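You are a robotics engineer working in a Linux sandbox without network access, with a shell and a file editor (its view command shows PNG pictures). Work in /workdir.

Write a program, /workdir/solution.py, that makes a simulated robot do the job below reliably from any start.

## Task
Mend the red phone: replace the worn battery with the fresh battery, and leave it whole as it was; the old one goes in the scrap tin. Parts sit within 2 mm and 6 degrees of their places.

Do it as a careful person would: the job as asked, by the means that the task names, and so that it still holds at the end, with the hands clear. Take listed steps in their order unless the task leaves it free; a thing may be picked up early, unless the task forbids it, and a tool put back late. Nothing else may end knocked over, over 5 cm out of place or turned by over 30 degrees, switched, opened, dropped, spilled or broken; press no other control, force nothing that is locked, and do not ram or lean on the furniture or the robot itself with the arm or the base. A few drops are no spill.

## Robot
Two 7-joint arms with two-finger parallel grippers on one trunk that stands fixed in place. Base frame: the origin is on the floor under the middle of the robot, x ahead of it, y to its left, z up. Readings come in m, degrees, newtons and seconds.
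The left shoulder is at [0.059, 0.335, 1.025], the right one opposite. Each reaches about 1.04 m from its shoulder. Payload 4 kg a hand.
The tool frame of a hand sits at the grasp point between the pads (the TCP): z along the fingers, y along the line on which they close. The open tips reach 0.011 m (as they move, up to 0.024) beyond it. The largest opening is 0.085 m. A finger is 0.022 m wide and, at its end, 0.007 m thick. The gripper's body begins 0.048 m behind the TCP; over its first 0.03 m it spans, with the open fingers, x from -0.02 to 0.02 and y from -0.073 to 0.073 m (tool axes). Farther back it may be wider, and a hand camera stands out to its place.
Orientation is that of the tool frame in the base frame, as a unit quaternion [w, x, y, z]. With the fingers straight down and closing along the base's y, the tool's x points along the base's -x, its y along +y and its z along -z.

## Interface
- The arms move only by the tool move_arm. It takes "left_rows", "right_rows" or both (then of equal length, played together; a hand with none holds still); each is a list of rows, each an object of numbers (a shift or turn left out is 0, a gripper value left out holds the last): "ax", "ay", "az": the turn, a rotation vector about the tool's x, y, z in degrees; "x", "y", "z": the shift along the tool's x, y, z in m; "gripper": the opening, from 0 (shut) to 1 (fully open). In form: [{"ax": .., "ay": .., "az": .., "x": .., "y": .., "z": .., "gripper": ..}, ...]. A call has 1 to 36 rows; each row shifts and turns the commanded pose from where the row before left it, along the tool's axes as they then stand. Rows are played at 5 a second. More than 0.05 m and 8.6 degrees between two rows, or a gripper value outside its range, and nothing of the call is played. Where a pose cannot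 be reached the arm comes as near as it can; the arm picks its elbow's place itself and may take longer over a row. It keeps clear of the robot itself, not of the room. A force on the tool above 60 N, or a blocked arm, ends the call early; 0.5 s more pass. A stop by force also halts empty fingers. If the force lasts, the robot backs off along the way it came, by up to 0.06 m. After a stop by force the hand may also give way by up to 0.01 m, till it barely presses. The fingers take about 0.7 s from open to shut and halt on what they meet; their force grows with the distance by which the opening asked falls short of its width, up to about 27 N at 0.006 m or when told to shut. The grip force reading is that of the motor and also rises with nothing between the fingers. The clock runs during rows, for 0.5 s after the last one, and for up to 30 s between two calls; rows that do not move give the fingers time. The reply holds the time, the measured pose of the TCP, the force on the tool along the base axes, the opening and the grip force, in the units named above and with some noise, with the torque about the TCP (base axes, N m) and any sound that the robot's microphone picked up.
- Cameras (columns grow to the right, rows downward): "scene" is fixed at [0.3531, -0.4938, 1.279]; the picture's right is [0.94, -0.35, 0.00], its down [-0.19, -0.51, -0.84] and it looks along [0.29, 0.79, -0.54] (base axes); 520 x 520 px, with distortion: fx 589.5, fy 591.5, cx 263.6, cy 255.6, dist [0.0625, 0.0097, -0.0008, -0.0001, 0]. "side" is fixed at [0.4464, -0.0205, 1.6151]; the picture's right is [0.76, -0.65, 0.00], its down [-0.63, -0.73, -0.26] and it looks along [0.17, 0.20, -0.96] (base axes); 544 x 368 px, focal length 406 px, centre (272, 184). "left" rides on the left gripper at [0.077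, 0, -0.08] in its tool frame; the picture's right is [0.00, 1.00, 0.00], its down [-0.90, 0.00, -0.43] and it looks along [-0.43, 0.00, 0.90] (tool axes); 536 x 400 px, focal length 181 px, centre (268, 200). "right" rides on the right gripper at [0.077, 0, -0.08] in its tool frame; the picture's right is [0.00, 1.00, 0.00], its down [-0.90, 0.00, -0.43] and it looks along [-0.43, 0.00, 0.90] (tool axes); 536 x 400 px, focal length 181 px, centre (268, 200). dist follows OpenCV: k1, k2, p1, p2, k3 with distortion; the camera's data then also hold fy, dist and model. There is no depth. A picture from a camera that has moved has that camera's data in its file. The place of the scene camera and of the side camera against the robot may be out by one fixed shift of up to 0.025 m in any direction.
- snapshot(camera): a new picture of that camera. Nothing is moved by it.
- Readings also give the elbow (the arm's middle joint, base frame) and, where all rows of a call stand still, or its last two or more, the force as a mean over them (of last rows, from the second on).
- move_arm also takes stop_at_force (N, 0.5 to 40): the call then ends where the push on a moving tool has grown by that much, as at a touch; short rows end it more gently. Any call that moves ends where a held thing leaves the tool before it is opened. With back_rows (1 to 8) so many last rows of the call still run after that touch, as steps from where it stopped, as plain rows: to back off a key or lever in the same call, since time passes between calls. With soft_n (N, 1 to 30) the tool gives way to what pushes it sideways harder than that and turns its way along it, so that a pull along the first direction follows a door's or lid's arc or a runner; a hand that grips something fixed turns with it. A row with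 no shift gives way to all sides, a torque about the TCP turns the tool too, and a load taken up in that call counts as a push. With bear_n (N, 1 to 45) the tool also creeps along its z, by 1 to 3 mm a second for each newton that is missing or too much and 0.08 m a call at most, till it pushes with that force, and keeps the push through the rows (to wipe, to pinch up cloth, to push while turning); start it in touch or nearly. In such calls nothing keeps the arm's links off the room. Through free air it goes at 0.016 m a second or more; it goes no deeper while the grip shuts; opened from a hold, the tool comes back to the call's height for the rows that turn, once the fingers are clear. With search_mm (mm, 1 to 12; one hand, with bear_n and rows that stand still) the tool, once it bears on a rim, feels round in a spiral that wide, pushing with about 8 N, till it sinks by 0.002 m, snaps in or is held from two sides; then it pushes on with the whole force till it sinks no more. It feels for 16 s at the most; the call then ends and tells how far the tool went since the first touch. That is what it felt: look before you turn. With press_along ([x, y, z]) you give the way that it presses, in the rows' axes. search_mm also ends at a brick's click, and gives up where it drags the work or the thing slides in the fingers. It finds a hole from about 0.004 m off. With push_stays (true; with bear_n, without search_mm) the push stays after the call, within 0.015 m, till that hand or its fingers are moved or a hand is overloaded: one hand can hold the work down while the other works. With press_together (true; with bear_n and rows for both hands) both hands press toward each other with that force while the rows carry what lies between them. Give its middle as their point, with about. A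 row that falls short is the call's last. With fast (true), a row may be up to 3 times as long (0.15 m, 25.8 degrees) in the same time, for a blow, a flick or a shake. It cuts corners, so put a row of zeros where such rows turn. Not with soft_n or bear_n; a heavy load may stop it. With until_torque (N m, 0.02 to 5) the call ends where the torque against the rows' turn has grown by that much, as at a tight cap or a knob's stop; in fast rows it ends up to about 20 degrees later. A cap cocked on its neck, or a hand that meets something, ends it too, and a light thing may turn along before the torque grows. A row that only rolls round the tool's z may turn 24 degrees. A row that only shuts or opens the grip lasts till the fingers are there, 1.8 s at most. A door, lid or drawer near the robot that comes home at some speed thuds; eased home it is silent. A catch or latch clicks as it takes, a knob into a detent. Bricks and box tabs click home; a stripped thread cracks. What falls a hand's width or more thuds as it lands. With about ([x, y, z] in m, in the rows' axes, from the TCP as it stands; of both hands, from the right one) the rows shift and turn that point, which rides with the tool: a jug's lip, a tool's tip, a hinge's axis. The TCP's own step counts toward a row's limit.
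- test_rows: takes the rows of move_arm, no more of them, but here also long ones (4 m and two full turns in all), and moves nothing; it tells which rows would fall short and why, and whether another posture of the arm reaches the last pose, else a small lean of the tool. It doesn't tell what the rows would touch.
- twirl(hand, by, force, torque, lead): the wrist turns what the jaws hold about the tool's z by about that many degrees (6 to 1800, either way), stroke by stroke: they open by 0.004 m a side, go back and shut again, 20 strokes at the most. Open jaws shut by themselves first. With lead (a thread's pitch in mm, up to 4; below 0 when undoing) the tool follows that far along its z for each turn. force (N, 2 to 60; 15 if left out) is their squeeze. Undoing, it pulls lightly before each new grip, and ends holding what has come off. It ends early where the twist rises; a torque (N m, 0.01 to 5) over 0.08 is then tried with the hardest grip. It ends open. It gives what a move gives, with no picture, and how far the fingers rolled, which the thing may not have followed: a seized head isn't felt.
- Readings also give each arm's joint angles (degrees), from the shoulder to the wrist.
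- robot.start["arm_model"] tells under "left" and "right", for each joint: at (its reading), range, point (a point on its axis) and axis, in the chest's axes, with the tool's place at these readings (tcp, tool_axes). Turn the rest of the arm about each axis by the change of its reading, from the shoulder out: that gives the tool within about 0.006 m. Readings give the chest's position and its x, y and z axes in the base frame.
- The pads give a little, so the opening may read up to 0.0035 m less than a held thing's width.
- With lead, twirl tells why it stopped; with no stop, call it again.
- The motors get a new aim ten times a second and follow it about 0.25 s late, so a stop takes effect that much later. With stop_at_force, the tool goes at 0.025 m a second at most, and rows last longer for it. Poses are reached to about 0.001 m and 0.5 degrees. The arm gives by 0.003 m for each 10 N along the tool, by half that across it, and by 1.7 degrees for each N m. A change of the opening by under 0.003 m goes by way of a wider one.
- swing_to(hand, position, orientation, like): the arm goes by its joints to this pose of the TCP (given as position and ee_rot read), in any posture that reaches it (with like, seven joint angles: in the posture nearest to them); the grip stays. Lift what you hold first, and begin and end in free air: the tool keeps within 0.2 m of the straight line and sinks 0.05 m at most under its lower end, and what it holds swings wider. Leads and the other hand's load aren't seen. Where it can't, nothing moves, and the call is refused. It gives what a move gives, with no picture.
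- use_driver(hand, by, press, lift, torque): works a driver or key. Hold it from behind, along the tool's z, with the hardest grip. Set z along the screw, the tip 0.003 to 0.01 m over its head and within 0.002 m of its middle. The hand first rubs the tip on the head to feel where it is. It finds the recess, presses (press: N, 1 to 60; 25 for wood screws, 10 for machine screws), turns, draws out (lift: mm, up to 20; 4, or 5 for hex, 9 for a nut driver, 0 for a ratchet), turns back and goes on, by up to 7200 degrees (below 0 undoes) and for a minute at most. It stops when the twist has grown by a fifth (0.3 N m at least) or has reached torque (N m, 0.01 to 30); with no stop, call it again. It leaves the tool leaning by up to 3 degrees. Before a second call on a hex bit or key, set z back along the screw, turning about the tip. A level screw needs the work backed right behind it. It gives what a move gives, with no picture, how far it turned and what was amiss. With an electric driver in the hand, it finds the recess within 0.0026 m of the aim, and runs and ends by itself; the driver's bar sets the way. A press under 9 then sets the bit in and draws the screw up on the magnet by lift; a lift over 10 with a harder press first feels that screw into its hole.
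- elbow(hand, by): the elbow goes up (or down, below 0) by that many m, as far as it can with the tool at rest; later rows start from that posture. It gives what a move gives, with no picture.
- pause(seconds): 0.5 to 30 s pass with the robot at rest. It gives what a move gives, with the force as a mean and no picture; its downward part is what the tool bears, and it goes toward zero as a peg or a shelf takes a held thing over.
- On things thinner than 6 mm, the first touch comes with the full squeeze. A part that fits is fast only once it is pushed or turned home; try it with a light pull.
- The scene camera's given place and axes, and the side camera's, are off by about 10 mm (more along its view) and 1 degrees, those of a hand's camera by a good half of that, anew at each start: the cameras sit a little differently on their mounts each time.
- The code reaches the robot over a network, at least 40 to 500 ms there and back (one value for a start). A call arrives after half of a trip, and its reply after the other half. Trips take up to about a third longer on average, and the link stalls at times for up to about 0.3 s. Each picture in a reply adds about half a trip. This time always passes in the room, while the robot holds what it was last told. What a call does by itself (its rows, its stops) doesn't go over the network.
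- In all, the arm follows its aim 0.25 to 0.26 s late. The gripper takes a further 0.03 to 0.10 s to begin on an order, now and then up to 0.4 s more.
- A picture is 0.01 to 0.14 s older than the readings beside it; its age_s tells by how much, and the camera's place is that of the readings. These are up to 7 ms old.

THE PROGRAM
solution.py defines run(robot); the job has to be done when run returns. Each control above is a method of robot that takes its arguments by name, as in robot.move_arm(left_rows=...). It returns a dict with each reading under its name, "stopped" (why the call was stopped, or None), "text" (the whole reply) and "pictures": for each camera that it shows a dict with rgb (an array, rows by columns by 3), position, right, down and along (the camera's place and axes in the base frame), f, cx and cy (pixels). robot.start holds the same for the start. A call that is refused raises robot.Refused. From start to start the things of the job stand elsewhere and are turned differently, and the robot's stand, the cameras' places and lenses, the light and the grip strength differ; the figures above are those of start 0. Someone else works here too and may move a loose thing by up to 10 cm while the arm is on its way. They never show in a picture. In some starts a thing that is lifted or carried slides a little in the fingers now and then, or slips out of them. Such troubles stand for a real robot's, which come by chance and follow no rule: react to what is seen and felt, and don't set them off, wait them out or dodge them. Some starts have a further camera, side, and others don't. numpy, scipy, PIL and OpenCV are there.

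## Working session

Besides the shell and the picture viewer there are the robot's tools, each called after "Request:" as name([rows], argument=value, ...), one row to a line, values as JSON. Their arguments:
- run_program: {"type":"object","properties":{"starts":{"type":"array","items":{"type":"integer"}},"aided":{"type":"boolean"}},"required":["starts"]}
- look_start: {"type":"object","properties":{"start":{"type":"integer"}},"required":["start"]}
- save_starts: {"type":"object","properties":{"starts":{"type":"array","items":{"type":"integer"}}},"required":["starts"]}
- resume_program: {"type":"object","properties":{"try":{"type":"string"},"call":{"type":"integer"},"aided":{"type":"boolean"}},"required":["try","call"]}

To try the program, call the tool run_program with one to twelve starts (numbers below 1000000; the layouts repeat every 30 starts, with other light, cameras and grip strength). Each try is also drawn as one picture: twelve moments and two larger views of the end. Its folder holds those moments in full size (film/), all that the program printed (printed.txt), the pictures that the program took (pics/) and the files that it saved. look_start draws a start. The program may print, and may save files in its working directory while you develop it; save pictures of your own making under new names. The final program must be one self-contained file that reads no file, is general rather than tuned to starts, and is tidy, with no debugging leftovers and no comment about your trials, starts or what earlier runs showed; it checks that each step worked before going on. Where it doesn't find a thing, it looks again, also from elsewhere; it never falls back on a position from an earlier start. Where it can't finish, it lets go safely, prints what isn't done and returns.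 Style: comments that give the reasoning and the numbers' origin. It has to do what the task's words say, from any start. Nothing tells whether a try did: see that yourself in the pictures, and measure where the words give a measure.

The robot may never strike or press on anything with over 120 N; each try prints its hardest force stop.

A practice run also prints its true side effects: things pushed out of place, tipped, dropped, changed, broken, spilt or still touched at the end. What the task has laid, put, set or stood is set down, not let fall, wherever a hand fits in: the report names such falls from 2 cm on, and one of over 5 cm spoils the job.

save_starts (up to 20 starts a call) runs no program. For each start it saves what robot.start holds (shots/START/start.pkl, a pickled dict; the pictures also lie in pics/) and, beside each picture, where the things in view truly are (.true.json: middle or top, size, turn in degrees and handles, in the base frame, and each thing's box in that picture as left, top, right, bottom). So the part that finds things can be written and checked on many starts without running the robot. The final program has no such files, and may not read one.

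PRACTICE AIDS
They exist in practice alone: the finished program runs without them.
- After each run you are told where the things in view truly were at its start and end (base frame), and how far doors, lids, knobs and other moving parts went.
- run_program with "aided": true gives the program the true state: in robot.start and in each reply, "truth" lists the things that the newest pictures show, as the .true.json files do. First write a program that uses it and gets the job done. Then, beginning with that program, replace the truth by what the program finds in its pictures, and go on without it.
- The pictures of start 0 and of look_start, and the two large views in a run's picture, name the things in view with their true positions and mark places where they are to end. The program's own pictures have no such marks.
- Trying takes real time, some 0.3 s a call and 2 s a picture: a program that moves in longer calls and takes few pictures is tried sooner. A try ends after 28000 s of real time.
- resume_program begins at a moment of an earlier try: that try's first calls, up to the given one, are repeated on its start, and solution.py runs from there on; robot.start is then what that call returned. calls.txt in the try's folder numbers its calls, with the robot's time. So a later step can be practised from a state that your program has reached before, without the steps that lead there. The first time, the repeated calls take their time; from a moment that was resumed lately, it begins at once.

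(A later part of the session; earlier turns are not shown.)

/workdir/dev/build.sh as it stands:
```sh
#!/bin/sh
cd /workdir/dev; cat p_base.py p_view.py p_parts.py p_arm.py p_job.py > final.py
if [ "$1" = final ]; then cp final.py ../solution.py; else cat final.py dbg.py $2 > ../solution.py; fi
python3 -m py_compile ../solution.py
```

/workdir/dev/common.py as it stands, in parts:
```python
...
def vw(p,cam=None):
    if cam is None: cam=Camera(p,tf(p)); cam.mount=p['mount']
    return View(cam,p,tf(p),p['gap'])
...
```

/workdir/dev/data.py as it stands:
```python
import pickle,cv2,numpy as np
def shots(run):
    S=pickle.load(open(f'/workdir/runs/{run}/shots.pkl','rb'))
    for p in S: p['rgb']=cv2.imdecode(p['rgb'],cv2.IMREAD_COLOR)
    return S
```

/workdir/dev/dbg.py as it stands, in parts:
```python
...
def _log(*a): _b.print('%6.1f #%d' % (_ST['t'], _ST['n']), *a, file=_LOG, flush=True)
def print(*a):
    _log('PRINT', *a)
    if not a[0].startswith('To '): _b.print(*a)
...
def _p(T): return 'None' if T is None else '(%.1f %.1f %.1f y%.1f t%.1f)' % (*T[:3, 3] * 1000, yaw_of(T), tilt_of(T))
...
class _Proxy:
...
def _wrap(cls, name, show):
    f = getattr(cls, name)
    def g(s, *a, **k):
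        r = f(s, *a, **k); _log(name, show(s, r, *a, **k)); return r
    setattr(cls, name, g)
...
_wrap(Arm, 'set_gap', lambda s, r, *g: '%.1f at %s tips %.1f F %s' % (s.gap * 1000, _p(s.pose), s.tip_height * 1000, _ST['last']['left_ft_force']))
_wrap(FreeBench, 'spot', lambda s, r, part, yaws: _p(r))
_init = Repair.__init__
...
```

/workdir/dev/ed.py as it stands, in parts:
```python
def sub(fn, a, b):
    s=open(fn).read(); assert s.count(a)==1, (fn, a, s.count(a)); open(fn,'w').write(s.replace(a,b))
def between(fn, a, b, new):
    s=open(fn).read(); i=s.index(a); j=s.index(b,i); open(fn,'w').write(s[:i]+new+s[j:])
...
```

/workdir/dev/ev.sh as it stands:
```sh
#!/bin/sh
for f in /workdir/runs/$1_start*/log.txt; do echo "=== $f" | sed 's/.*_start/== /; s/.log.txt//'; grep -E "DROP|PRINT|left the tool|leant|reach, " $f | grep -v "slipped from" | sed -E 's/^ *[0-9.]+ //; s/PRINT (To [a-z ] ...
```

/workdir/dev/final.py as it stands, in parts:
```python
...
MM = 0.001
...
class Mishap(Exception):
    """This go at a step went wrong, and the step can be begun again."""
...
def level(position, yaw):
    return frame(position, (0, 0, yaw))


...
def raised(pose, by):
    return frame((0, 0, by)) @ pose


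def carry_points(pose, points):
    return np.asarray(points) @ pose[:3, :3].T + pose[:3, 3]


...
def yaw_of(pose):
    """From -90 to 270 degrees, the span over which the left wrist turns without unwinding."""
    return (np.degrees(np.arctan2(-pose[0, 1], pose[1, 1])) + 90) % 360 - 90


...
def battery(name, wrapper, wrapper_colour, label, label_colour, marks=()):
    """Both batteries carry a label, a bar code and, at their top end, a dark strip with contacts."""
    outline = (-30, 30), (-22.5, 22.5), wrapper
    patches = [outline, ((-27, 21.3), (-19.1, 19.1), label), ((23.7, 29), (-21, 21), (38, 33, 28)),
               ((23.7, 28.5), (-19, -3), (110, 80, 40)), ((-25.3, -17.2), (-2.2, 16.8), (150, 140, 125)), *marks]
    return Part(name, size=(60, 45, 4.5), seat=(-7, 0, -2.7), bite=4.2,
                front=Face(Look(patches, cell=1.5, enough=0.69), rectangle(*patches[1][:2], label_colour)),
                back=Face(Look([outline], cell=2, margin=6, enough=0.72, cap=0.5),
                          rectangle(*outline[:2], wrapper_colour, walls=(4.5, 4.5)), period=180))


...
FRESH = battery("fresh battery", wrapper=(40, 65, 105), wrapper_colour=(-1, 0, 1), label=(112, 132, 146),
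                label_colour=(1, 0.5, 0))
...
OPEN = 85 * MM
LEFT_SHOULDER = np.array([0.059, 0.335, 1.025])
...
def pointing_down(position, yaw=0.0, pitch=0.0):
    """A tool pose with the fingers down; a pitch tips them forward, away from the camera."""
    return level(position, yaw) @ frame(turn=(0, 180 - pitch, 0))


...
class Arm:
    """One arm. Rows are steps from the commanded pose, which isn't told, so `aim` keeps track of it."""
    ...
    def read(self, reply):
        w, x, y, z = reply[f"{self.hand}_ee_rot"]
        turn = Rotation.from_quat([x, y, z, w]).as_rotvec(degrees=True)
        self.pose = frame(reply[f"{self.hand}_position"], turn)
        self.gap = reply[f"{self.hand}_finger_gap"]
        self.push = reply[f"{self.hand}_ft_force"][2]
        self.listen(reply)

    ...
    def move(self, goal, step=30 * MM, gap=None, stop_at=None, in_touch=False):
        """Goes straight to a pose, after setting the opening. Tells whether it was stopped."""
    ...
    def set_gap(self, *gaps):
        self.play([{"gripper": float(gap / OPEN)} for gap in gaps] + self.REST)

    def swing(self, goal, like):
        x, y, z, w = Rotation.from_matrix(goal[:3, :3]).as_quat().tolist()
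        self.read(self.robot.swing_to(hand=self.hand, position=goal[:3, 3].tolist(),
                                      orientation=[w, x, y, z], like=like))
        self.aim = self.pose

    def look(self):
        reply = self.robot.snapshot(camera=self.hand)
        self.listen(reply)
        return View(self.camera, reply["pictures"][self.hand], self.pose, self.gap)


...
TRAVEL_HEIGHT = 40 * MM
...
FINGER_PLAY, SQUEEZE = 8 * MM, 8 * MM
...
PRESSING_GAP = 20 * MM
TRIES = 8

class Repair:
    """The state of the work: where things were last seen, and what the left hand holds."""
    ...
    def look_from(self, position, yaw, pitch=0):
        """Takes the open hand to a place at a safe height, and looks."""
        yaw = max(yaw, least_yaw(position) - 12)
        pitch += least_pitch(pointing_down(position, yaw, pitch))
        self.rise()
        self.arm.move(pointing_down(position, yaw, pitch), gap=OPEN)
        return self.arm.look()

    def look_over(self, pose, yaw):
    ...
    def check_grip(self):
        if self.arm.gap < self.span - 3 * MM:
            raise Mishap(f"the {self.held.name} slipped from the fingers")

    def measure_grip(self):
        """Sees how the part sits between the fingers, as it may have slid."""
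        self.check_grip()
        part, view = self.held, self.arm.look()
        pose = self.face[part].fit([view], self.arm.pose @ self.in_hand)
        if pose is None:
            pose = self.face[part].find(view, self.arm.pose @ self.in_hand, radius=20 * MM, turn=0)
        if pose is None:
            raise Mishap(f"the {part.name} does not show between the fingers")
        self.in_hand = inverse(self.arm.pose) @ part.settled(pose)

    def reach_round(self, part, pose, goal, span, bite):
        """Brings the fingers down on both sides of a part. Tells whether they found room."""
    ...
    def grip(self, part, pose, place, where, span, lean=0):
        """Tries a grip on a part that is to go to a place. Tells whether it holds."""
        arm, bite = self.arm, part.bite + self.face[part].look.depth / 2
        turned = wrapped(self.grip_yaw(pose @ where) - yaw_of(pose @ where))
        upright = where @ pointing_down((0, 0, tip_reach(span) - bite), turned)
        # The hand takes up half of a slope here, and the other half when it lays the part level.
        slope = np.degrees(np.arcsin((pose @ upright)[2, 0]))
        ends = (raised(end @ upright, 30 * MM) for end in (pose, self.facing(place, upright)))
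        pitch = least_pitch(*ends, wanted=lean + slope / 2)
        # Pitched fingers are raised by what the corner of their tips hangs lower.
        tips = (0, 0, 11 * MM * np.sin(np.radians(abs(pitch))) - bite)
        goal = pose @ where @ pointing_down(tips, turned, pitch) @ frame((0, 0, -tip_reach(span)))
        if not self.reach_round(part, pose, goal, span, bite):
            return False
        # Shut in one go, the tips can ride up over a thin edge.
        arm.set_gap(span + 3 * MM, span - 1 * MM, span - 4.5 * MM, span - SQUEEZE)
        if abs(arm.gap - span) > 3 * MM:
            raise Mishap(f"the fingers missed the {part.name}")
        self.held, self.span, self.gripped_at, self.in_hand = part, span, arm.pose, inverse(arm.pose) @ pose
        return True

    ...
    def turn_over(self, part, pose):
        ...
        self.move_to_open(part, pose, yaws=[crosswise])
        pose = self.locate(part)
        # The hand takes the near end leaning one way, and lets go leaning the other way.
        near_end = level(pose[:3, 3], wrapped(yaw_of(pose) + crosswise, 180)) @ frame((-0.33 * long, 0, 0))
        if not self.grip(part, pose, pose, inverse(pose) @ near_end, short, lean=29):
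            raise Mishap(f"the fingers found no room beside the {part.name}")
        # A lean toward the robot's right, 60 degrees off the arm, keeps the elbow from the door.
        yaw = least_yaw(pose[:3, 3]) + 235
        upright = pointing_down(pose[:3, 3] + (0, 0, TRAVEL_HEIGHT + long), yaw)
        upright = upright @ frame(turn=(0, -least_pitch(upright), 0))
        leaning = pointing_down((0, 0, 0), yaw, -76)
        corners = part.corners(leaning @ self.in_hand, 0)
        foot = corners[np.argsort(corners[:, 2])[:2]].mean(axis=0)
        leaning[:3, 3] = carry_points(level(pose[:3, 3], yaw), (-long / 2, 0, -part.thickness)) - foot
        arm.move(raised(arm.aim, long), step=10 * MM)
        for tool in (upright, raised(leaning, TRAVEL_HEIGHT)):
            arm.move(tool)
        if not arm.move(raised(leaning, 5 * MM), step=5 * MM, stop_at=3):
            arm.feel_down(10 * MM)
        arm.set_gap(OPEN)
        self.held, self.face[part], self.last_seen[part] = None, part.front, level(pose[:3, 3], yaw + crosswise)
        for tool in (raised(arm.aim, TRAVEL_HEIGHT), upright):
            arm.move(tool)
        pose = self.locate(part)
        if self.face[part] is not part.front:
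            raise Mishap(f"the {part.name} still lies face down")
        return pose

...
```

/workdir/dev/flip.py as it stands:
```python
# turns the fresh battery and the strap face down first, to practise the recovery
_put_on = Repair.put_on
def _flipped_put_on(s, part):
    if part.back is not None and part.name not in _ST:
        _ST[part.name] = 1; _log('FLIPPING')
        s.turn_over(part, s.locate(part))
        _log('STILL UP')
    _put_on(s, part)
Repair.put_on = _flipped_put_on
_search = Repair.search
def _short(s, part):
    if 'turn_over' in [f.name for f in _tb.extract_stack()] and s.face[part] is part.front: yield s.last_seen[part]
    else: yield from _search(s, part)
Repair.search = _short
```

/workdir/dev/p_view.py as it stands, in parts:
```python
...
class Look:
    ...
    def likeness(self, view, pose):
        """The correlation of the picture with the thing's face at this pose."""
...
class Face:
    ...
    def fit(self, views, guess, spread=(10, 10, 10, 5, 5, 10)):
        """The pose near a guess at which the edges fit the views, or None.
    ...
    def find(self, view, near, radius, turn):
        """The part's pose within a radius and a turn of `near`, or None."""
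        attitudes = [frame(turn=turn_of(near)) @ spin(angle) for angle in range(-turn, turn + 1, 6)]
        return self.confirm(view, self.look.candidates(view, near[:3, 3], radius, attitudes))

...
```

```bash
cd /workdir/dev; cat crop.py; cat common.py | head -60; ls ../runs/028_start2 | head; grep -n "#28[0-3] \|#30[2-5] " ../runs/028_start2/log.txt | cut -c1-200; sed -n '280,284p' ../runs/028_start2/calls.txt | cut -c1-400
```

```text
exec(open('/workdir/dev/common.py').read())
# usage: crop.py half scale cols run:part:n0:n1:step ...
half,sc,cols=int(sys.argv[1]),float(sys.argv[2]),int(sys.argv[3]); ims=[]
for a in sys.argv[4:]:
    run,name,n0,n1,st=a.split(':'); name=[k for k in PARTS if name in k][0]; got=[]
    for p in shots(run):
        t=p['truth'].get(name)
        if int(n0)<=p['n']<=int(n1) and t:
            v=vw(p); c=v.pixels(np.array(t['centre'])).round().astype(int)
            if not (0<c[0]<536 and 0<c[1]<400): continue
            im=np.pad(p['rgb'],((half,half),(half,half),(0,0)))[c[1]:c[1]+2*half,c[0]:c[0]+2*half]
            im=cv2.resize(im,None,fx=sc,fy=sc,interpolation=cv2.INTER_CUBIC); cv2.putText(im,'%s %d t%d %s'%(run[:3]+run[9:],p['n'],t['tilt'],p['tag'].split('/')[-3:][0]),(2,14),0,0.45,(255,255,0),1)
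            got.append(im)
    ims+=got[::int(st)]
while len(ims)%cols: ims.append(0*ims[0])
cv2.imwrite('/tmp/m.png',np.vstack([np.hstack(ims[i:i+cols]) for i in range(0,len(ims),cols)])[...,::-1])
import sys,io,contextlib,time,glob; sys.path.insert(0,'/workdir/dev')
from data import *; from mont import mont
exec(open('/workdir/dev/final.py').read())
np.set_printoptions(precision=3,suppress=True,linewidth=170)
OLD=['012_start0','012_start3','012_start4','012_start7','012_start17','012_start23','012_start31','012_start41','011_start12']
PARTS={'red back shell':SHELL,'battery strap':STRAP,'worn battery':WORN,'fresh battery':FRESH}
BYNAME={p.name:p for p in PARTS.values()}; TN={p:n for n,p in PARTS.items()}
def tf(p):
    if 'tool' in p: return p['tool']
    T=frame(p['tcp']); T[:3,:3]=p['R']; return T
def vw(p,cam=None):
    if cam is None: cam=Camera(p,tf(p)); cam.mount=p['mount']
    return View(cam,p,tf(p),p['gap'])
def true_pose(p,name):
    t=p['truth'][name]
    return level(np.array(t['centre'])+[0,0,PARTS[name].thickness/2],t['yaw']+90)
def u8(a): return a[::-1,::-1].clip(0,255).astype(np.uint8)
def err(pose,ref,period=360):
    return np.r_[(pose[:3,3]-ref[:3,3])*1000,wrapped(yaw_of(pose)-yaw_of(ref),period),tilt_of(pose)]
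def ps(T): return 'None' if T is None else '(%.1f %.1f %.1f y%.1f t%.1f)' % (*T[:3, 3] * 1000, yaw_of(T), tilt_of(T))
import json
def from_pics(run, ref_run, numbers):
    """Views from a run's saved pictures, with the mount measured in a logged run of the same start."""
    ref = shots(ref_run)[-1]; cam = Camera(ref, tf(ref)); cam.mount = ref['mount']; out = []
    for n in numbers:
        j = json.load(open(f'/workdir/runs/{run}/pics/{n:03d}_left.json')); j['rgb'] = cv2.imread(f'/workdir/runs/{run}/pics/{n:03d}_left.png')[..., ::-1].copy()
        pose = frame(j['position']); pose[:3, :3] = Rotation.from_matrix(np.array([j['right'], j['down'], j['along']]).T).as_matrix()
        out.append(View(cam, j, pose @ inverse(ref['stated']), 0.085))
    return out, ref
calls.txt
film
film.png
log.txt
pics
printed.txt
shots.pkl
solution.py
118: 593.6 #283       move_arm ['stopped in row 8 '] [0.5511, 0.1975, 0.7632] [-0.6, -0.2, 2.3] 0.0612
119: 593.6 #283 reach_round False span 53 goal (550.1 197.4 759.6 y134.6 t4.0) deeper -3.6 F 2.3
129: 639.5 #305       move_arm ['stopped in row 5 '] [0.5515, 0.1939, 0.7659] [-0.7, -0.1, 0.9] 0.0613
130: 639.5 #305 reach_round False span 53 goal (551.7 193.6 758.8 y131.7 t0.0) deeper -7.1 F 0.9
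280 587.3 s move_arm
281 591.1 s move_arm
282 591.2 s snapshot
283 593.6 s move_arm
284 595.6 s move_arm
```

```bash
cd /workdir/runs/028_start2; python3 -c "
import cv2,numpy as np,glob
fs=sorted(glob.glob('pics/28[0-9]_left.png')+glob.glob('pics/30[0-9]_left.png')); print(fs)
ims=[cv2.resize(cv2.imread(f)[60:340,100:440],None,fx=1.6,fy=1.6,interpolation=cv2.INTER_CUBIC) for f in fs if f[5:8] in ('282','304')]
cv2.imwrite('/tmp/m.png',np.hstack(ims))"
```

```text
['pics/280_left.png', 'pics/286_left.png', 'pics/288_left.png', 'pics/307_left.png', 'pics/309_left.png']Traceback (most recent call last):
  File "<string>", line 5, in <module>
    cv2.imwrite('/tmp/m.png',np.hstack(ims))
                             ~~~~~~~~~^^^^^
    return _nx.concatenate(arrs, 1, dtype=dtype, casting=casting)
           ~~~~~~~~~~~~~~~^^^^^^^^^^^^^^^^^^^^^^^^^^^^^^^^^^^^^^^
ValueError: need at least one array to concatenate
```

View /tmp/m.png

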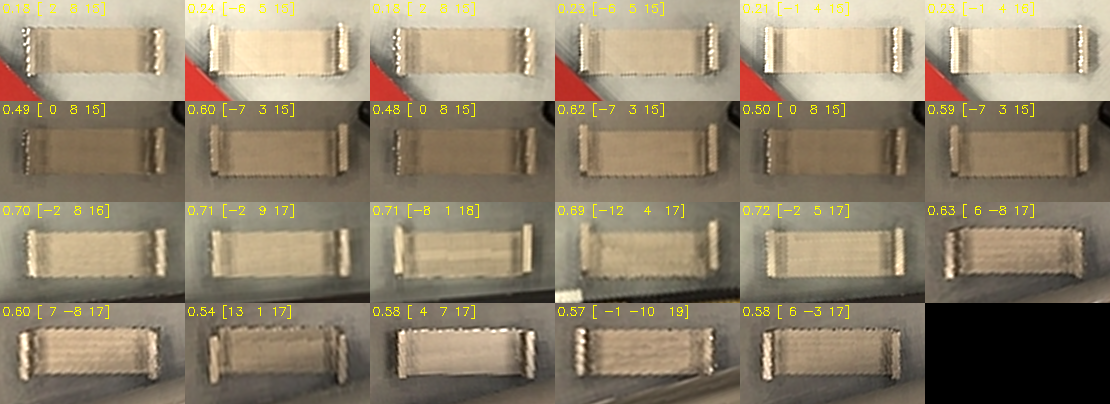

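```bash
cd /workdir/runs/028_start2; ls pics | sed -n '150,175p' | tr '\n' ' '; cd ../../dev; python3 - <<'EOF'
exec(open('/workdir/dev/common.py').read())
S=[p for p in shots('028_start2') if p['n'] in (282,304,328)]
cv2.imwrite('/tmp/m.png',np.hstack([cv2.resize(p['rgb'][40:340,110:430],None,fx=1.4,fy=1.4,interpolation=cv2.INTER_CUBIC) for p in S])[...,::-1])
for p in S: print(p['n'],p['tag'],{k:(v.get('centre') or v.get('top'),v.get('yaw')) for k,v in p['truth'].items()})
EOF
```

```text
272_left.png 277_left.json 277_left.png 280_left.json 280_left.png 286_left.json 286_left.png 288_left.json 288_left.png 290_left.json 290_left.png 294_left.json 294_left.png 307_left.json 307_left.png 309_left.json 309_left.png 311_left.json 311_left.png 313_left.json 313_left.png 316_left.json 316_left.png 318_left.json 318_left.png 320_left.json 282 put_on/turn_over/move_to_open/pick/grip/reach_round {'red phone body': ([0.678, 0.1, 0.765], -90.0), 'fresh battery': ([0.671, 0.1, 0.766], -90.0), 'battery strap': ([0.55, 0.197, 0.743], 44.0), 'red back shell': ([0.533, 0.101, 0.744], 0.0), 'worn battery': ([0.681, 0.231, 0.746], -90.0), 'tin': ([0.682, 0.232, 0.744], -102.0), 'scrap tin': ([0.682, 0.232, 0.755], -102.0), 'battery mat': ([0.636, -0.009, 0.746], -83.0), 'new screen': ([0.585, -0.114, 0.753], -90.0), 'red phone leaflet': ([0.866, 0.255, 0.885], -92.0), 'pressure plate': ([0.739, -0.114, 0.756], -90.0), 'blue phone': ([0.585, -0.206, 0.756], -90.0), 'press parts mat': ([0.662, -0.16, 0.746], -90.0), 'yellow rubber pad': ([0.739, -0.206, 0.754], -90.0)}
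304 put_on/turn_over/move_to_open/pick/grip/reach_round {'red phone body': ([0.678, 0.1, 0.765], -90.0), 'fresh battery': ([0.671, 0.1, 0.766], -90.0), 'battery strap': ([0.552, 0.194, 0.743], 42.0), 'red back shell': ([0.533, 0.101, 0.744], 0.0), 'worn battery': ([0.681, 0.231, 0.746], -90.0), 'tin': ([0.682, 0.232, 0.744], -102.0), 'scrap tin': ([0.682, 0.232, 0.755], -102.0), 'battery mat': ([0.636, -0.009, 0.746], -83.0), 'new screen': ([0.585, -0.114, 0.753], -90.0), 'red phone leaflet': ([0.866, 0.255, 0.885], -92.0), 'pressure plate': ([0.739, -0.114, 0.756], -90.0), 'blue phone': ([0.585, -0.206, 0.756], -90.0), 'press parts mat': ([0.662, -0.16, 0.746], -90.0), 'yellow rubber pad': ([0.739, -0.206, 0.754], -90.0)}
328 put_on/turn_over/move_to_open/pick/grip/reach_round {'red phone body': ([0.678, 0.1, 0.765], -90.0), 'fresh battery': ([0.671, 0.1, 0.766], -90.0), 'battery strap': ([0.55, 0.196, 0.743], 41.0), 'red back shell': ([0.533, 0.101, 0.744], 0.0), 'worn battery': ([0.681, 0.231, 0.746], -90.0), 'tin': ([0.682, 0.232, 0.744], -102.0), 'scrap tin': ([0.682, 0.232, 0.755], -102.0), 'battery mat': ([0.636, -0.009, 0.746], -83.0), 'new screen': ([0.585, -0.114, 0.753], -90.0), 'red phone leaflet': ([0.866, 0.255, 0.885], -92.0), 'pressure plate': ([0.739, -0.114, 0.756], -90.0), 'blue phone': ([0.585, -0.206, 0.756], -90.0), 'press parts mat': ([0.662, -0.16, 0.746], -90.0), 'yellow rubber pad': ([0.739, -0.206, 0.754], -90.0)}
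```

View /tmp/m.png

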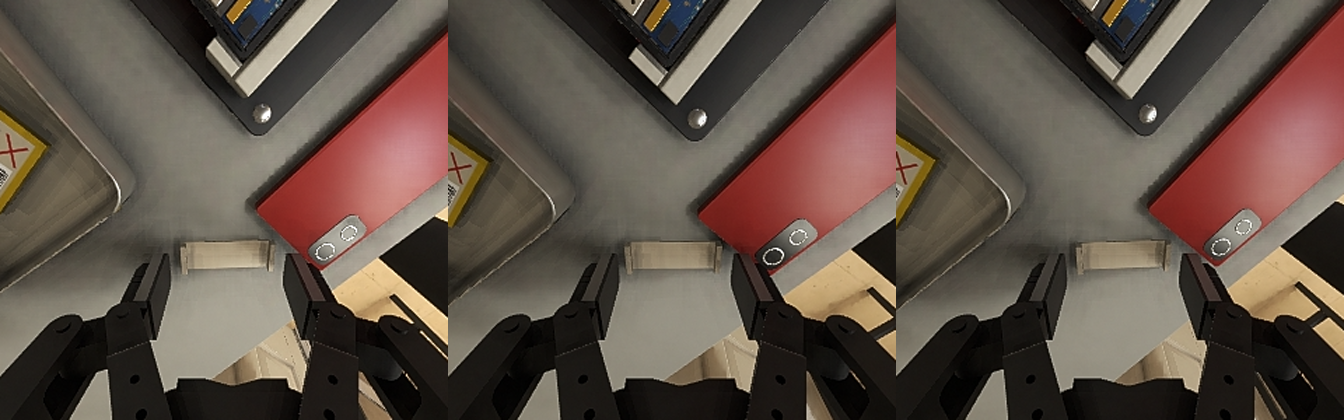

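```bash
cd /workdir/dev; mkdir -p bak3; cp p_*.py bak3/; cat ed.py; python3 - <<'EOF'
from ed import *
import inspect
print(inspect.signature(sub), inspect.signature(between))
EOF
```

```text
def sub(fn, a, b):
    s=open(fn).read(); assert s.count(a)==1, (fn, a, s.count(a)); open(fn,'w').write(s.replace(a,b))
def between(fn, a, b, new):
    s=open(fn).read(); i=s.index(a); j=s.index(b,i); open(fn,'w').write(s[:i]+new+s[j:])
J,A,P,V,B='p_job.py','p_arm.py','p_parts.py','p_view.py','p_base.py'
(fn, a, b) (fn, a, b, new)
```

```bash
cd /workdir/dev; python3 - <<'EOF'
from ed import *
between(J, "        upright = pointing_down(pose[:3, 3] + (0, 0, TRAVEL_HEIGHT + long), yaw)\n", "        if not arm.move(raised(leaning, 5 * MM)", '''        leaning = pointing_down((0, 0, 0), yaw, -76)
        corners = part.corners(leaning @ self.in_hand, 0)
        foot = corners[np.argsort(corners[:, 2])[:2]].mean(axis=0)
        leaning[:3, 3] = carry_points(level(pose[:3, 3], yaw), (-long / 2, 0, -part.thickness)) - foot
        # Between the two leans the hand turns round upright, which is in reach within 0.66 m.
        outward = (pose[:3, 3] - LEFT_SHOULDER) * (1, 1, 0)
        aloft = pose[:3, 3] + (0, 0, TRAVEL_HEIGHT + long) - outward * max(0, 1 - 0.66 / np.linalg.norm(outward))
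        upright = pointing_down(aloft, yaw)
        arm.move(raised(arm.aim, long), step=10 * MM)
        for tool in (pointing_down(aloft, yaw_of(arm.aim)), upright, raised(leaning, TRAVEL_HEIGHT)):
            self.check_grip()
            arm.move(tool)
''')
sub(J, '''        if abs(arm.gap - span) > 3 * MM:
            raise Mishap(f"the fingers missed the {part.name}")
''', '''        if abs(arm.gap - span) > 3 * MM:
            arm.set_gap(span + FINGER_PLAY)
            return False
''')
sub(J, '''        self.check_grip()
        part, view = self.held, self.arm.look()
        pose = self.face[part].fit([view], self.arm.pose @ self.in_hand)
        if pose is None:
            pose = self.face[part].find(view, self.arm.pose @ self.in_hand, radius=20 * MM, turn=0)
''', '''        self.check_grip()
        part = self.held
        # A back is too plain to be measured from one view, and is never put into a seat.
        if self.face[part] is part.back:
            return
        view = self.arm.look()
        pose = part.front.fit([view], self.arm.pose @ self.in_hand)
        if pose is None:
            pose = part.front.find(view, self.arm.pose @ self.in_hand, radius=20 * MM, turn=0)
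''')
sub(J, '''        self.arm.move(pointing_down(position, yaw, pitch), gap=OPEN)
        return''', '''        self.arm.move(pointing_down(position, yaw, pitch), gap=OPEN)
        self.arm.keep_elbow_up()
        return''')
sub(A, '''        self.gap = reply[f"{self.hand}_finger_gap"]
''', '''        self.gap, self.elbow = reply[f"{self.hand}_finger_gap"], reply[f"{self.hand}_elbow"]
''')
sub(A, '''    def look(self):''', '''    def keep_elbow_up(self):
        """At full stretch the left elbow can roll outward, where the door is. This raises it again."""
        if self.elbow[1] > max(LEFT_SHOULDER[1], self.pose[1, 3]) + 30 * MM:
            self.read(self.robot.elbow(hand=self.hand, by=0.1))
            self.aim = self.pose

    def look(self):''')
sub(J, "TRIES = 8", "TRIES = 10")
sub(P, "enough=0.72, cap=0.5", "enough=0.75, cap=0.5")
EOF
grep -h "end; elbow" ../runs/02[2-4]*/log.txt ../runs/01[5-9]*/log.txt | awk '{print $6}' | sort -n | tail -25 | tr '\n' ' '
cat > elb.py <<'EOF'
def run(robot):
    R = Repair(_Proxy(robot)); a = R.arm
    a.swing(pointing_down((0.54, 0.22, 0.98)), like=[14, 35, 0, 75, 0, 70, 165])
    for yaw, lean in ((0, 0), (100, 0)):
        a.move(pointing_down((0.62, 0.12, 0.9), yaw)); _b.print('at', a.elbow, _p(a.pose))
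        a.read(robot.elbow(hand='left', by=0.1)); _b.print('up', a.elbow, _p(a.pose))
        a.swing(pointing_down((0.62, 0.12, 0.9), yaw), like=[-10, 35, -30, 75, 0, 70, 165 - yaw]); _b.print('out', a.elbow, _p(a.pose))
        r = robot.elbow(hand='left', by=0.1); a.read(r); _b.print('up', a.elbow, _p(a.pose), r['text'][:300])
        a.aim = a.pose
        a.move(pointing_down((0.62, 0.10, 0.9), yaw)); _b.print('at', a.elbow, _p(a.pose))
EOF
./build.sh dev elb.py
```

```text
0.3573 0.3679 0.3776 0.3803 0.3812 0.386 0.393 0.4149 0.4245 0.4387 0.4438 0.4438 0.4478 0.4478 0.4481 0.4501 0.4501 0.4501 0.451 0.4581 0.4581 0.4607 0.4788 0.4885 0.5133 
```

Request:
run_program(starts=[3])

```text
start 3: the program ran to its end; ended at 34 s after 11 calls; force stops 0; side effects: none; picture: runs/029_start3/film.png
truly, at the start (base frame, m): red phone body middle [0.678, 0.2, 0.765], turned -90.0 degrees; fresh battery middle [0.706, 0.106, 0.754], turned -102.0 degrees; red back shell middle [0.678, 0.2, 0.768], turned -90.0 degrees; tin top [0.63, 0.363, 0.744], turned -95.0 degrees; scrap tin middle [0.63, 0.363, 0.755], turned -95.0 degrees; door lever middle [0.339, 0.672, 1.021], turned to -0.0 degrees (shut 0.0, open 40.0); red phone leaflet middle [0.861, 0.304, 0.885], turned -92.0 degrees; new screen middle [0.585, -0.014, 0.753], turned -90.0 degrees; blue phone middle [0.585, -0.106, 0.756], turned -90.0 degrees; press parts mat middle [0.662, -0.06, 0.746], turned -90.0 degrees; battery mat middle [0.706, 0.106, 0.746], turned -102.0 degrees
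truly, at the end (base frame, m): red phone body middle [0.678, 0.2, 0.765], turned -90.0 degrees; fresh battery middle [0.706, 0.106, 0.754], turned -102.0 degrees; red back shell middle [0.678, 0.2, 0.768], turned -90.0 degrees; tin top [0.63, 0.363, 0.744], turned -95.0 degrees; battery mat middle [0.706, 0.106, 0.746], turned -102.0 degrees; new screen middle [0.585, -0.014, 0.753], turned -90.0 degrees; pressure plate middle [0.739, -0.014, 0.756], turned -90.0 degrees; press parts mat middle [0.662, -0.06, 0.746], turned -90.0 degrees; blue phone middle [0.585, -0.106, 0.756], turned -90.0 degrees; yellow rubber pad middle [0.739, -0.106, 0.754], turned -90.0 degrees; scrap tin middle [0.63, 0.363, 0.755], turned -95.0 degrees; red phone leaflet middle [0.861, 0.304, 0.885], turned -92.0 degrees; screen press leaflet middle [0.882, -0.245, 0.885], turned -90.0 degrees
truly, parts that move: door lever turns from 0 (shut) to 40 (open) degrees: -0 at the start, -0 to -0 on the way, -0 at the end
at [0.3514, 0.2413, 1.3136] (620.4 119.8 900.7 y0.0 t0.1)
up [0.3514, 0.2413, 1.3136] (620.4 119.8 900.9 y0.0 t0.1)
out [0.3729, 0.2856, 1.3056] (619.9 120.3 900.3 y0.0 t0.1)
up [0.3612, 0.2677, 1.313] (619.9 120.0 900.3 y0.0 t0.1) time_s: 22.8
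left_position: [0.6199, 0.12, 0.9003]
left_ee_rot: [0.001, 0.0, 1.0, 0.0]
left_ft_force: [0.5, -1.4, 0.2]
left_ft_torque: [0.02, -0.01, -0.06]
left_finger_gap: 0.0851
left_gripper_force: 0.1
left_joint angles: [12.3, 47.3, -17.5, 63.7, 13.7, 70.8, 151.0]
left_elbow: [0.3612, 0.2677, 1.3
at [0.3675, 0.2601, 1.3065] (620.2 100.0 899.9 y0.0 t0.2)
at [0.3426, 0.2151, 1.318] (620.3 119.9 899.3 y100.0 t0.3)
up [0.3433, 0.2196, 1.3159] (620.4 119.9 899.4 y100.0 t0.3)
out [0.3706, 0.2827, 1.3043] (619.9 120.3 899.2 y99.8 t0.1)
up [0.3609, 0.2663, 1.311] (619.8 120.2 900.3 y99.8 t0.1) time_s: 32.1
left_position: [0.6198, 0.1202, 0.9003]
left_ee_rot: [0.0, 0.765, -0.644, -0.001]
left_ft_force: [0.7, 0.1, 0.7]
left_ft_torque: [-0.01, -0.01, 0.02]
left_finger_gap: 0.0851
left_gripper_force: 0.2
left_joint angles: [12.2, 47.6, -17.9, 63.3, 13.9, 71.2, 51.0]
left_elbow: [0.3609, 0.266
at [0.365, 0.2581, 1.3051] (620.0 99.9 899.4 y100.0 t0.2)
```

```bash
cd /workdir/dev; python3 - <<'EOF'
from ed import *
s=open('dbg.py').read()
s=s.replace("_wrap(FreeBench, 'spot'", """_keu = Arm.keep_elbow_up
def _k(s):
    e = s.elbow; _keu(s)
    if s.elbow is not e: _log('PRINT elbow', e, '->', s.elbow, _p(s.pose))
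Arm.keep_elbow_up = _k
_wrap(FreeBench, 'spot'""")
open('dbg.py','w').write(s)
EOF
./build.sh dev flip.py
```

```text
(no output)
```

Request:
run_program(starts=[0,9,27,16,2], aided=true)

```text
start 0: the program ran to its end; ended at 783 s after 312 calls; force stops 0; side effects: none; picture: runs/030_start0/film.png
truly, at the start (base frame, m): red phone body middle [0.678, 0.05, 0.765], turned -90.0 degrees; fresh battery middle [0.614, -0.041, 0.754], turned -96.0 degrees; red back shell middle [0.678, 0.05, 0.768], turned -90.0 degrees; tin top [0.594, 0.21, 0.744], turned -79.0 degrees; scrap tin middle [0.594, 0.21, 0.755], turned -79.0 degrees; door lever middle [0.339, 0.522, 1.021], turned to -0.0 degrees (shut 0.0, open 40.0); new screen middle [0.585, -0.164, 0.753], turned -90.0 degrees; battery mat middle [0.614, -0.041, 0.746], turned -96.0 degrees; blue phone middle [0.585, -0.256, 0.756], turned -90.0 degrees; press parts mat middle [0.662, -0.21, 0.746], turned -90.0 degrees; pressure plate middle [0.739, -0.164, 0.756], turned -90.0 degrees; red phone leaflet middle [0.866, 0.135, 0.885], turned -92.0 degrees; yellow rubber pad middle [0.739, -0.256, 0.754], turned -90.0 degrees
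truly, at the end (base frame, m): red phone body middle [0.678, 0.05, 0.765], turned -90.0 degrees; fresh battery middle [0.711, -0.058, 0.742], turned -61.0 degrees; battery strap middle [0.676, 0.12, 0.743], turned 1.0 degrees; red back shell middle [0.527, 0.065, 0.744], turned 0.0 degrees; worn battery middle [0.593, 0.209, 0.746], turned -90.0 degrees; tin top [0.594, 0.21, 0.744], turned -79.0 degrees; scrap tin middle [0.594, 0.21, 0.755], turned -79.0 degrees; battery mat middle [0.614, -0.041, 0.746], turned -96.0 degrees; red phone leaflet middle [0.866, 0.135, 0.885], turned -92.0 degrees; new screen middle [0.585, -0.164, 0.753], turned -90.0 degrees; blue phone middle [0.585, -0.256, 0.756], turned -90.0 degrees; pressure plate middle [0.739, -0.164, 0.756], turned -90.0 degrees; press parts mat middle [0.662, -0.21, 0.746], turned -90.0 degrees; yellow rubber pad middle [0.739, -0.256, 0.754], turned -90.0 degrees
truly, parts that move: door lever turns from 0 (shut) to 40 (open) degrees: -0 at the start, -0 to -0 on the way, -0 at the end
Stopped: the fresh battery is not to be seen. Not done: put in the fresh battery; put on the strap; put on the back shell.

start 9: the program ran to its end; ended at 698 s after 264 calls; force stops 0; side effects: none; picture: runs/030_start9/film.png
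truly, at the start (base frame, m): red phone body middle [0.728, 0.15, 0.765], turned -90.0 degrees; fresh battery middle [0.691, 0.048, 0.754], turned -99.0 degrees; red back shell middle [0.728, 0.15, 0.768], turned -90.0 degrees; tin top [0.673, 0.312, 0.744], turned -64.0 degrees; door lever middle [0.389, 0.622, 1.021], turned to -0.0 degrees (shut 0.0, open 40.0); new screen middle [0.635, -0.064, 0.753], turned -90.0 degrees; scrap tin middle [0.673, 0.312, 0.755], turned -64.0 degrees; blue phone middle [0.635, -0.156, 0.756], turned -90.0 degrees
truly, at the end (base frame, m): red phone body middle [0.728, 0.15, 0.765], turned -90.0 degrees; fresh battery middle [0.591, 0.028, 0.742], turned -60.0 degrees; battery strap middle [0.735, 0.219, 0.743], turned 0.0 degrees; red back shell middle [0.563, 0.183, 0.744], turned -3.0 degrees; worn battery middle [0.672, 0.313, 0.746], turned -87.0 degrees; tin top [0.673, 0.312, 0.744], turned -64.0 degrees; scrap tin middle [0.673, 0.312, 0.755], turned -64.0 degrees; battery mat middle [0.691, 0.048, 0.746], turned -99.0 degrees; red phone leaflet middle [0.909, 0.219, 0.885], turned -89.0 degrees; new screen middle [0.635, -0.064, 0.753], turned -90.0 degrees; pressure plate middle [0.789, -0.064, 0.756], turned -90.0 degrees; press parts mat middle [0.712, -0.11, 0.746], turned -90.0 degrees; blue phone middle [0.635, -0.156, 0.756], turned -90.0 degrees; yellow rubber pad middle [0.789, -0.156, 0.754], turned -90.0 degrees
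truly, parts that move: door lever turns from 0 (shut) to 40 (open) degrees: -0 at the start, -0 to -0 on the way, -0 at the end
Stopped: the fresh battery is not to be seen. Not done: put in the fresh battery; put on the strap; put on the back shell.

start 27: the program ran to its end; ended at 797 s after 386 calls; force stops 0; side effects: none; picture: runs/030_start27/film.png
truly, at the start (base frame, m): red phone body middle [0.728, 0.15, 0.765], turned -90.0 degrees; fresh battery middle [0.654, 0.053, 0.754], turned -91.0 degrees; red back shell middle [0.728, 0.15, 0.768], turned -90.0 degrees; tin top [0.656, 0.313, 0.744], turned -81.0 degrees; blue phone middle [0.635, -0.156, 0.756], turned -90.0 degrees; new screen middle [0.635, -0.064, 0.753], turned -90.0 degrees; press parts mat middle [0.712, -0.11, 0.746], turned -90.0 degrees; battery mat middle [0.654, 0.053, 0.746], turned -91.0 degrees; scrap tin middle [0.656, 0.313, 0.755], turned -81.0 degrees; yellow rubber pad middle [0.789, -0.156, 0.754], turned -90.0 degrees; pressure plate middle [0.789, -0.064, 0.756], turned -90.0 degrees
truly, at the end (base frame, m): red phone body middle [0.728, 0.15, 0.765], turned -90.0 degrees; fresh battery middle [0.721, 0.15, 0.766], turned -90.0 degrees; red back shell middle [0.728, 0.15, 0.768], turned -90.0 degrees; worn battery middle [0.656, 0.313, 0.746], turned -87.0 degrees; tin top [0.656, 0.313, 0.744], turned -81.0 degrees; scrap tin middle [0.656, 0.313, 0.755], turned -81.0 degrees; battery mat middle [0.654, 0.053, 0.746], turned -91.0 degrees; red phone leaflet middle [0.913, 0.286, 0.885], turned -88.0 degrees; new screen middle [0.635, -0.064, 0.753], turned -90.0 degrees; pressure plate middle [0.789, -0.064, 0.756], turned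 -90.0 degrees; press parts mat middle [0.712, -0.11, 0.746], turned -90.0 degrees; blue phone middle [0.635, -0.156, 0.756], turned -90.0 degrees; yellow rubber pad middle [0.789, -0.156, 0.754], turned -90.0 degrees
The phone is mended.

start 16: the program ran to its end; ended at 920 s after 404 calls; force stops 0; side effects: none; picture: runs/030_start16/film.png
truly, at the start (base frame, m): red phone body middle [0.678, 0.1, 0.765], turned -90.0 degrees; fresh battery middle [0.626, -0.009, 0.754], turned -85.0 degrees; red back shell middle [0.678, 0.1, 0.768], turned -90.0 degrees; tin top [0.619, 0.215, 0.744], turned -73.0 degrees; new screen middle [0.585, -0.114, 0.753], turned -90.0 degrees; blue phone middle [0.585, -0.206, 0.756], turned -90.0 degrees; door lever middle [0.339, 0.572, 1.021], turned to -0.0 degrees (shut 0.0, open 40.0); press parts mat middle [0.662, -0.16, 0.746], turned -90.0 degrees; battery mat middle [0.626, -0.009, 0.746], turned -85.0 degrees; scrap tin middle [0.619, 0.215, 0.755], turned -73.0 degrees; pressure plate middle [0.739, -0.114, 0.756], turned -90.0 degrees; yellow rubber pad middle [0.739, -0.206, 0.754], turned -90.0 degrees; red phone leaflet middle [0.861, 0.199, 0.885], turned -93.0 degrees; screen press leaflet middle [0.882, -0.345, 0.885], turned -90.0 degrees
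truly, at the end (base frame, m): red phone body middle [0.678, 0.1, 0.765], turned -90.0 degrees; fresh battery middle [0.671, 0.1, 0.766], turned -90.0 degrees; red back shell middle [0.678, 0.1, 0.768], turned -90.0 degrees; worn battery middle [0.617, 0.215, 0.746], turned -90.0 degrees; tin top [0.619, 0.215, 0.744], turned -73.0 degrees; scrap tin middle [0.619, 0.215, 0.755], turned -73.0 degrees; battery mat middle [0.626, -0.009, 0.746], turned -85.0 degrees; red phone leaflet middle [0.861, 0.199, 0.885], turned -93.0 degrees; new screen middle [0.585, -0.114, 0.753], turned -90.0 degrees; blue phone middle [0.585, -0.206, 0.756], turned -90.0 degrees; pressure plate middle [0.739, -0.114, 0.756], turned -90.0 degrees; press parts mat middle [0.662, -0.16, 0.746], turned -90.0 degrees; yellow rubber pad middle [0.739, -0.206, 0.754], turned -90.0 degrees
truly, parts that move: door lever turns from 0 (shut) to 40 (open) degrees: -0 at the start, -0 to -0 on the way, -0 at the end
The phone is mended.

start 2: the program ran to its end; ended at 1338 s after 646 calls; force stops 0; side effects: none; picture: runs/030_start2/film.png
truly, at the start (base frame, m): red phone body middle [0.678, 0.1, 0.765], turned -90.0 degrees; fresh battery middle [0.636, -0.009, 0.754], turned -83.0 degrees; red back shell middle [0.678, 0.1, 0.768], turned -90.0 degrees; tin top [0.682, 0.232, 0.744], turned -102.0 degrees; door lever middle [0.339, 0.572, 1.021], turned to -0.0 degrees (shut 0.0, open 40.0); new screen middle [0.585, -0.114, 0.753], turned -90.0 degrees; blue phone middle [0.585, -0.206, 0.756], turned -90.0 degrees; scrap tin middle [0.682, 0.232, 0.755], turned -102.0 degrees; press parts mat middle [0.662, -0.16, 0.746], turned -90.0 degrees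; battery mat middle [0.636, -0.009, 0.746], turned -83.0 degrees; red phone leaflet middle [0.866, 0.255, 0.885], turned -92.0 degrees; pressure plate middle [0.739, -0.114, 0.756], turned -90.0 degrees; yellow rubber pad middle [0.739, -0.206, 0.754], turned -90.0 degrees
truly, at the end (base frame, m): red phone body middle [0.678, 0.1, 0.765], turned -90.0 degrees; fresh battery middle [0.671, 0.1, 0.766], turned -90.0 degrees; red back shell middle [0.678, 0.1, 0.768], turned -90.0 degrees; worn battery middle [0.679, 0.231, 0.746], turned -90.0 degrees; tin top [0.682, 0.232, 0.744], turned -102.0 degrees; scrap tin middle [0.682, 0.232, 0.755], turned -102.0 degrees; battery mat middle [0.637, -0.009, 0.746], turned -83.0 degrees; new screen middle [0.585, -0.114, 0.753], turned -90.0 degrees; red phone leaflet middle [0.866, 0.255, 0.885], turned -92.0 degrees; blue phone middle [0.585, -0.206, 0.756], turned -90.0 degrees; pressure plate middle [0.739, -0.114, 0.756], turned -90.0 degrees; press parts mat middle [0.662, -0.16, 0.746], turned -90.0 degrees; yellow rubber pad middle [0.739, -0.206, 0.754], turned -90.0 degrees
truly, parts that move: door lever turns from 0 (shut) to 40 (open) degrees: -0 at the start, -0 to -0 on the way, -0 at the end
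The phone is mended.
```

```bash
cd /workdir/dev; ./ev.sh 030 | grep -v "out of reach" ; ./ev.sh 030 | grep -c "out of reach"; grep -h "end; elbow" ../runs/030*/log.txt; cat t9.py; python3 - <<'EOF'
exec(open('/workdir/dev/common.py').read())
for run in ('030_start0','030_start9'):
    out=[]
    for p in shots(run):
        t=p['truth'].get('fresh battery')
        if t and t['tilt']>170 and not p['held']:
            v=vw(p); pose=level(np.array(t['centre'])+[0,0,FRESH.thickness/2],t['yaw']+90)
            f=FRESH.back.fit([v],pose)
            out.append('%d:%.2f/%s'%(p['n'],FRESH.back.look.likeness(v,pose),'-' if f is None else '%.2f'%FRESH.back.look.likeness(v,f)))
    print(run,' '.join(out))
EOF
```

```text
== 0
#68 NATURAL row 10 at 0.6771, 0.1206, 0.7677
#154 the fresh battery still lies face down.
#310 Stopped: the fresh battery is not to be seen. Not done: put in the fresh battery; put on the strap; put on the back shell.
== 16
#152 the fresh battery still lies face down.
#276 the strap still lies face down.
#402 The phone is mended.
== 2
#43 NATURAL row 8 at 0.5327, 0.0966, 0.8023
#170 the fresh battery still lies face down.
#246 elbow [0.3784, 0.3781, 1.2967] -> [0.356, 0.2959, 1.3204] (576.2 217.4 799.6 y-0.0 t0.3)
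#293 the strap still lies face down.
#323 the strap has moved.
#348 the strap has moved.
#356 elbow [0.3544, 0.3932, 1.3195] -> [0.3478, 0.3391, 1.3344] (553.0 263.5 800.5 y-0.1 t0.0)
#391 the strap has moved.
#399 elbow [0.3465, 0.3677, 1.3279] -> [0.3408, 0.3407, 1.338] (546.7 262.3 799.7 y-0.2 t0.2)
#414 NATURAL row 5 at 0.5457, 0.1919, 0.7652
#424 the strap has moved.
#456 the strap has moved.
#464 elbow [0.3482, 0.3719, 1.3305] -> [0.3467, 0.3523, 1.3322] (545.9 261.6 799.3 y-0.1 t0.3)
#531 elbow [0.3519, 0.3851, 1.324] -> [0.3396, 0.2981, 1.342] (550.2 264.5 800.1 y0.1 t0.2)
#644 The phone is mended.
== 27
#103 elbow [0.3962, 0.374, 1.2757] -> [0.3981, 0.3478, 1.2776] (656.0 313.7 799.7 y2.9 t0.2)
#160 the fresh battery still lies face down.
#166 elbow [0.2681, 0.3747, 1.3877] -> [0.2614, 0.3412, 1.3947] (585.0 284.1 882.5 y-4.3 t18.4)
#384 The phone is mended.
== 9
#95 elbow [0.4048, 0.3723, 1.2638] -> [0.4042, 0.347, 1.2679] (672.7 313.4 799.5 y2.7 t0.3)
#150 the fresh battery still lies face down.
#262 Stopped: the fresh battery is not to be seen. Not done: put in the fresh battery; put on the strap; put on the back shell.
22
 782.4 #312 end; elbow max 0.3573 cpu 101
 919.2 #404 end; elbow max 0.3639 cpu 82
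1337.9 #646 end; elbow max 0.3932 cpu 95
 796.5 #386 end; elbow max 0.4885 cpu 57
 697.0 #264 end; elbow max 0.3723 cpu 113
exec(open('/workdir/dev/common.py').read())
from multiprocessing import Pool
cv2.setNumThreads(1)
cases=[]
for run,name in [(r,'battery strap') for r in ('027_start2','027_start4','018_start18','021_start21','019_start22','021_start14')]+[('027_start4','fresh battery'),('022_start28','fresh battery'),('022_start14','worn battery')]:
    k=[]
    for p in shots(run):
        t=p['truth'].get(name)
        if t and t['tilt']>100 and not p['held'] and p['gap']>0.08 and 'survey' not in p['tag']:
            v=vw(p)
            if v.plan(frame(t['centre']),(0.025,0.025),0.004)[1].mean()>0.9 and np.linalg.norm(v.tool[:2,3]-t['centre'][:2])<0.09: k.append((run,name,p))
    cases+=k[::max(1,len(k)//5)][:5]
for run in ('027_start2','027_start4','024_start120','022_start3'):
    S=[p for p in shots(run) if 'measure' in p['tag'] and 'camera' not in p['tag']]
    for name in ('fresh battery','worn battery'):
        cases+=[(run,name,p) for p in S if p['part']==name and p['truth'].get(name,{}).get('tilt',180)<50][:2]
def one(c):
    run,name,p=c; v=vw(p); f=PARTS[name].back; t=np.array(p['truth'][name]['centre']); out=[]
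    flat=[spin(a) for a in range(0,180,6)]
    for s,g in [x for h in (5,18,32) for x in f.look.candidates(v,np.array([*v.tool[:2,3],0.74+h*MM]),0.11,flat)]:
        q=f.fit([v],g)
        if q is not None: out.append((np.linalg.norm(v.pixels(carry_points(q,(0,0,-0.003)))-v.pixels(t))<5,f.look.likeness(v,q),q))
    T=max([x for ok,x,_ in out if ok],default=0); F=max([(x,ps(inverse(p['phone'])@q)) for ok,x,q in out if not ok],default=(0,''))
    return '%s %s t%d true %.2f false %.2f %s'%(run,name[:5],p['truth'][name]['tilt'],T,*F)
if __name__=='__main__':
    for x in Pool(2).imap(one,cases): print(x)
030_start0 148:0.97/0.98 150:0.96/0.95 152:0.95/0.96 154:0.95/0.92 156:0.95/0.95 158:0.96/0.92 160:0.00/0.00 162:0.91/0.90 165:0.81/0.84 176:0.95/0.93 178:0.97/0.96 180:0.95/0.92 183:0.71/0.70
030_start9 144:0.97/0.97 146:0.94/0.96 148:0.96/0.97 150:0.94/0.96 152:0.97/0.97 154:0.94/0.96 156:0.41/0.40 158:0.95/0.95 161:0.94/0.92 176:0.97/0.97 178:0.96/0.97 180:0.97/0.97 183:0.64/0.74
```

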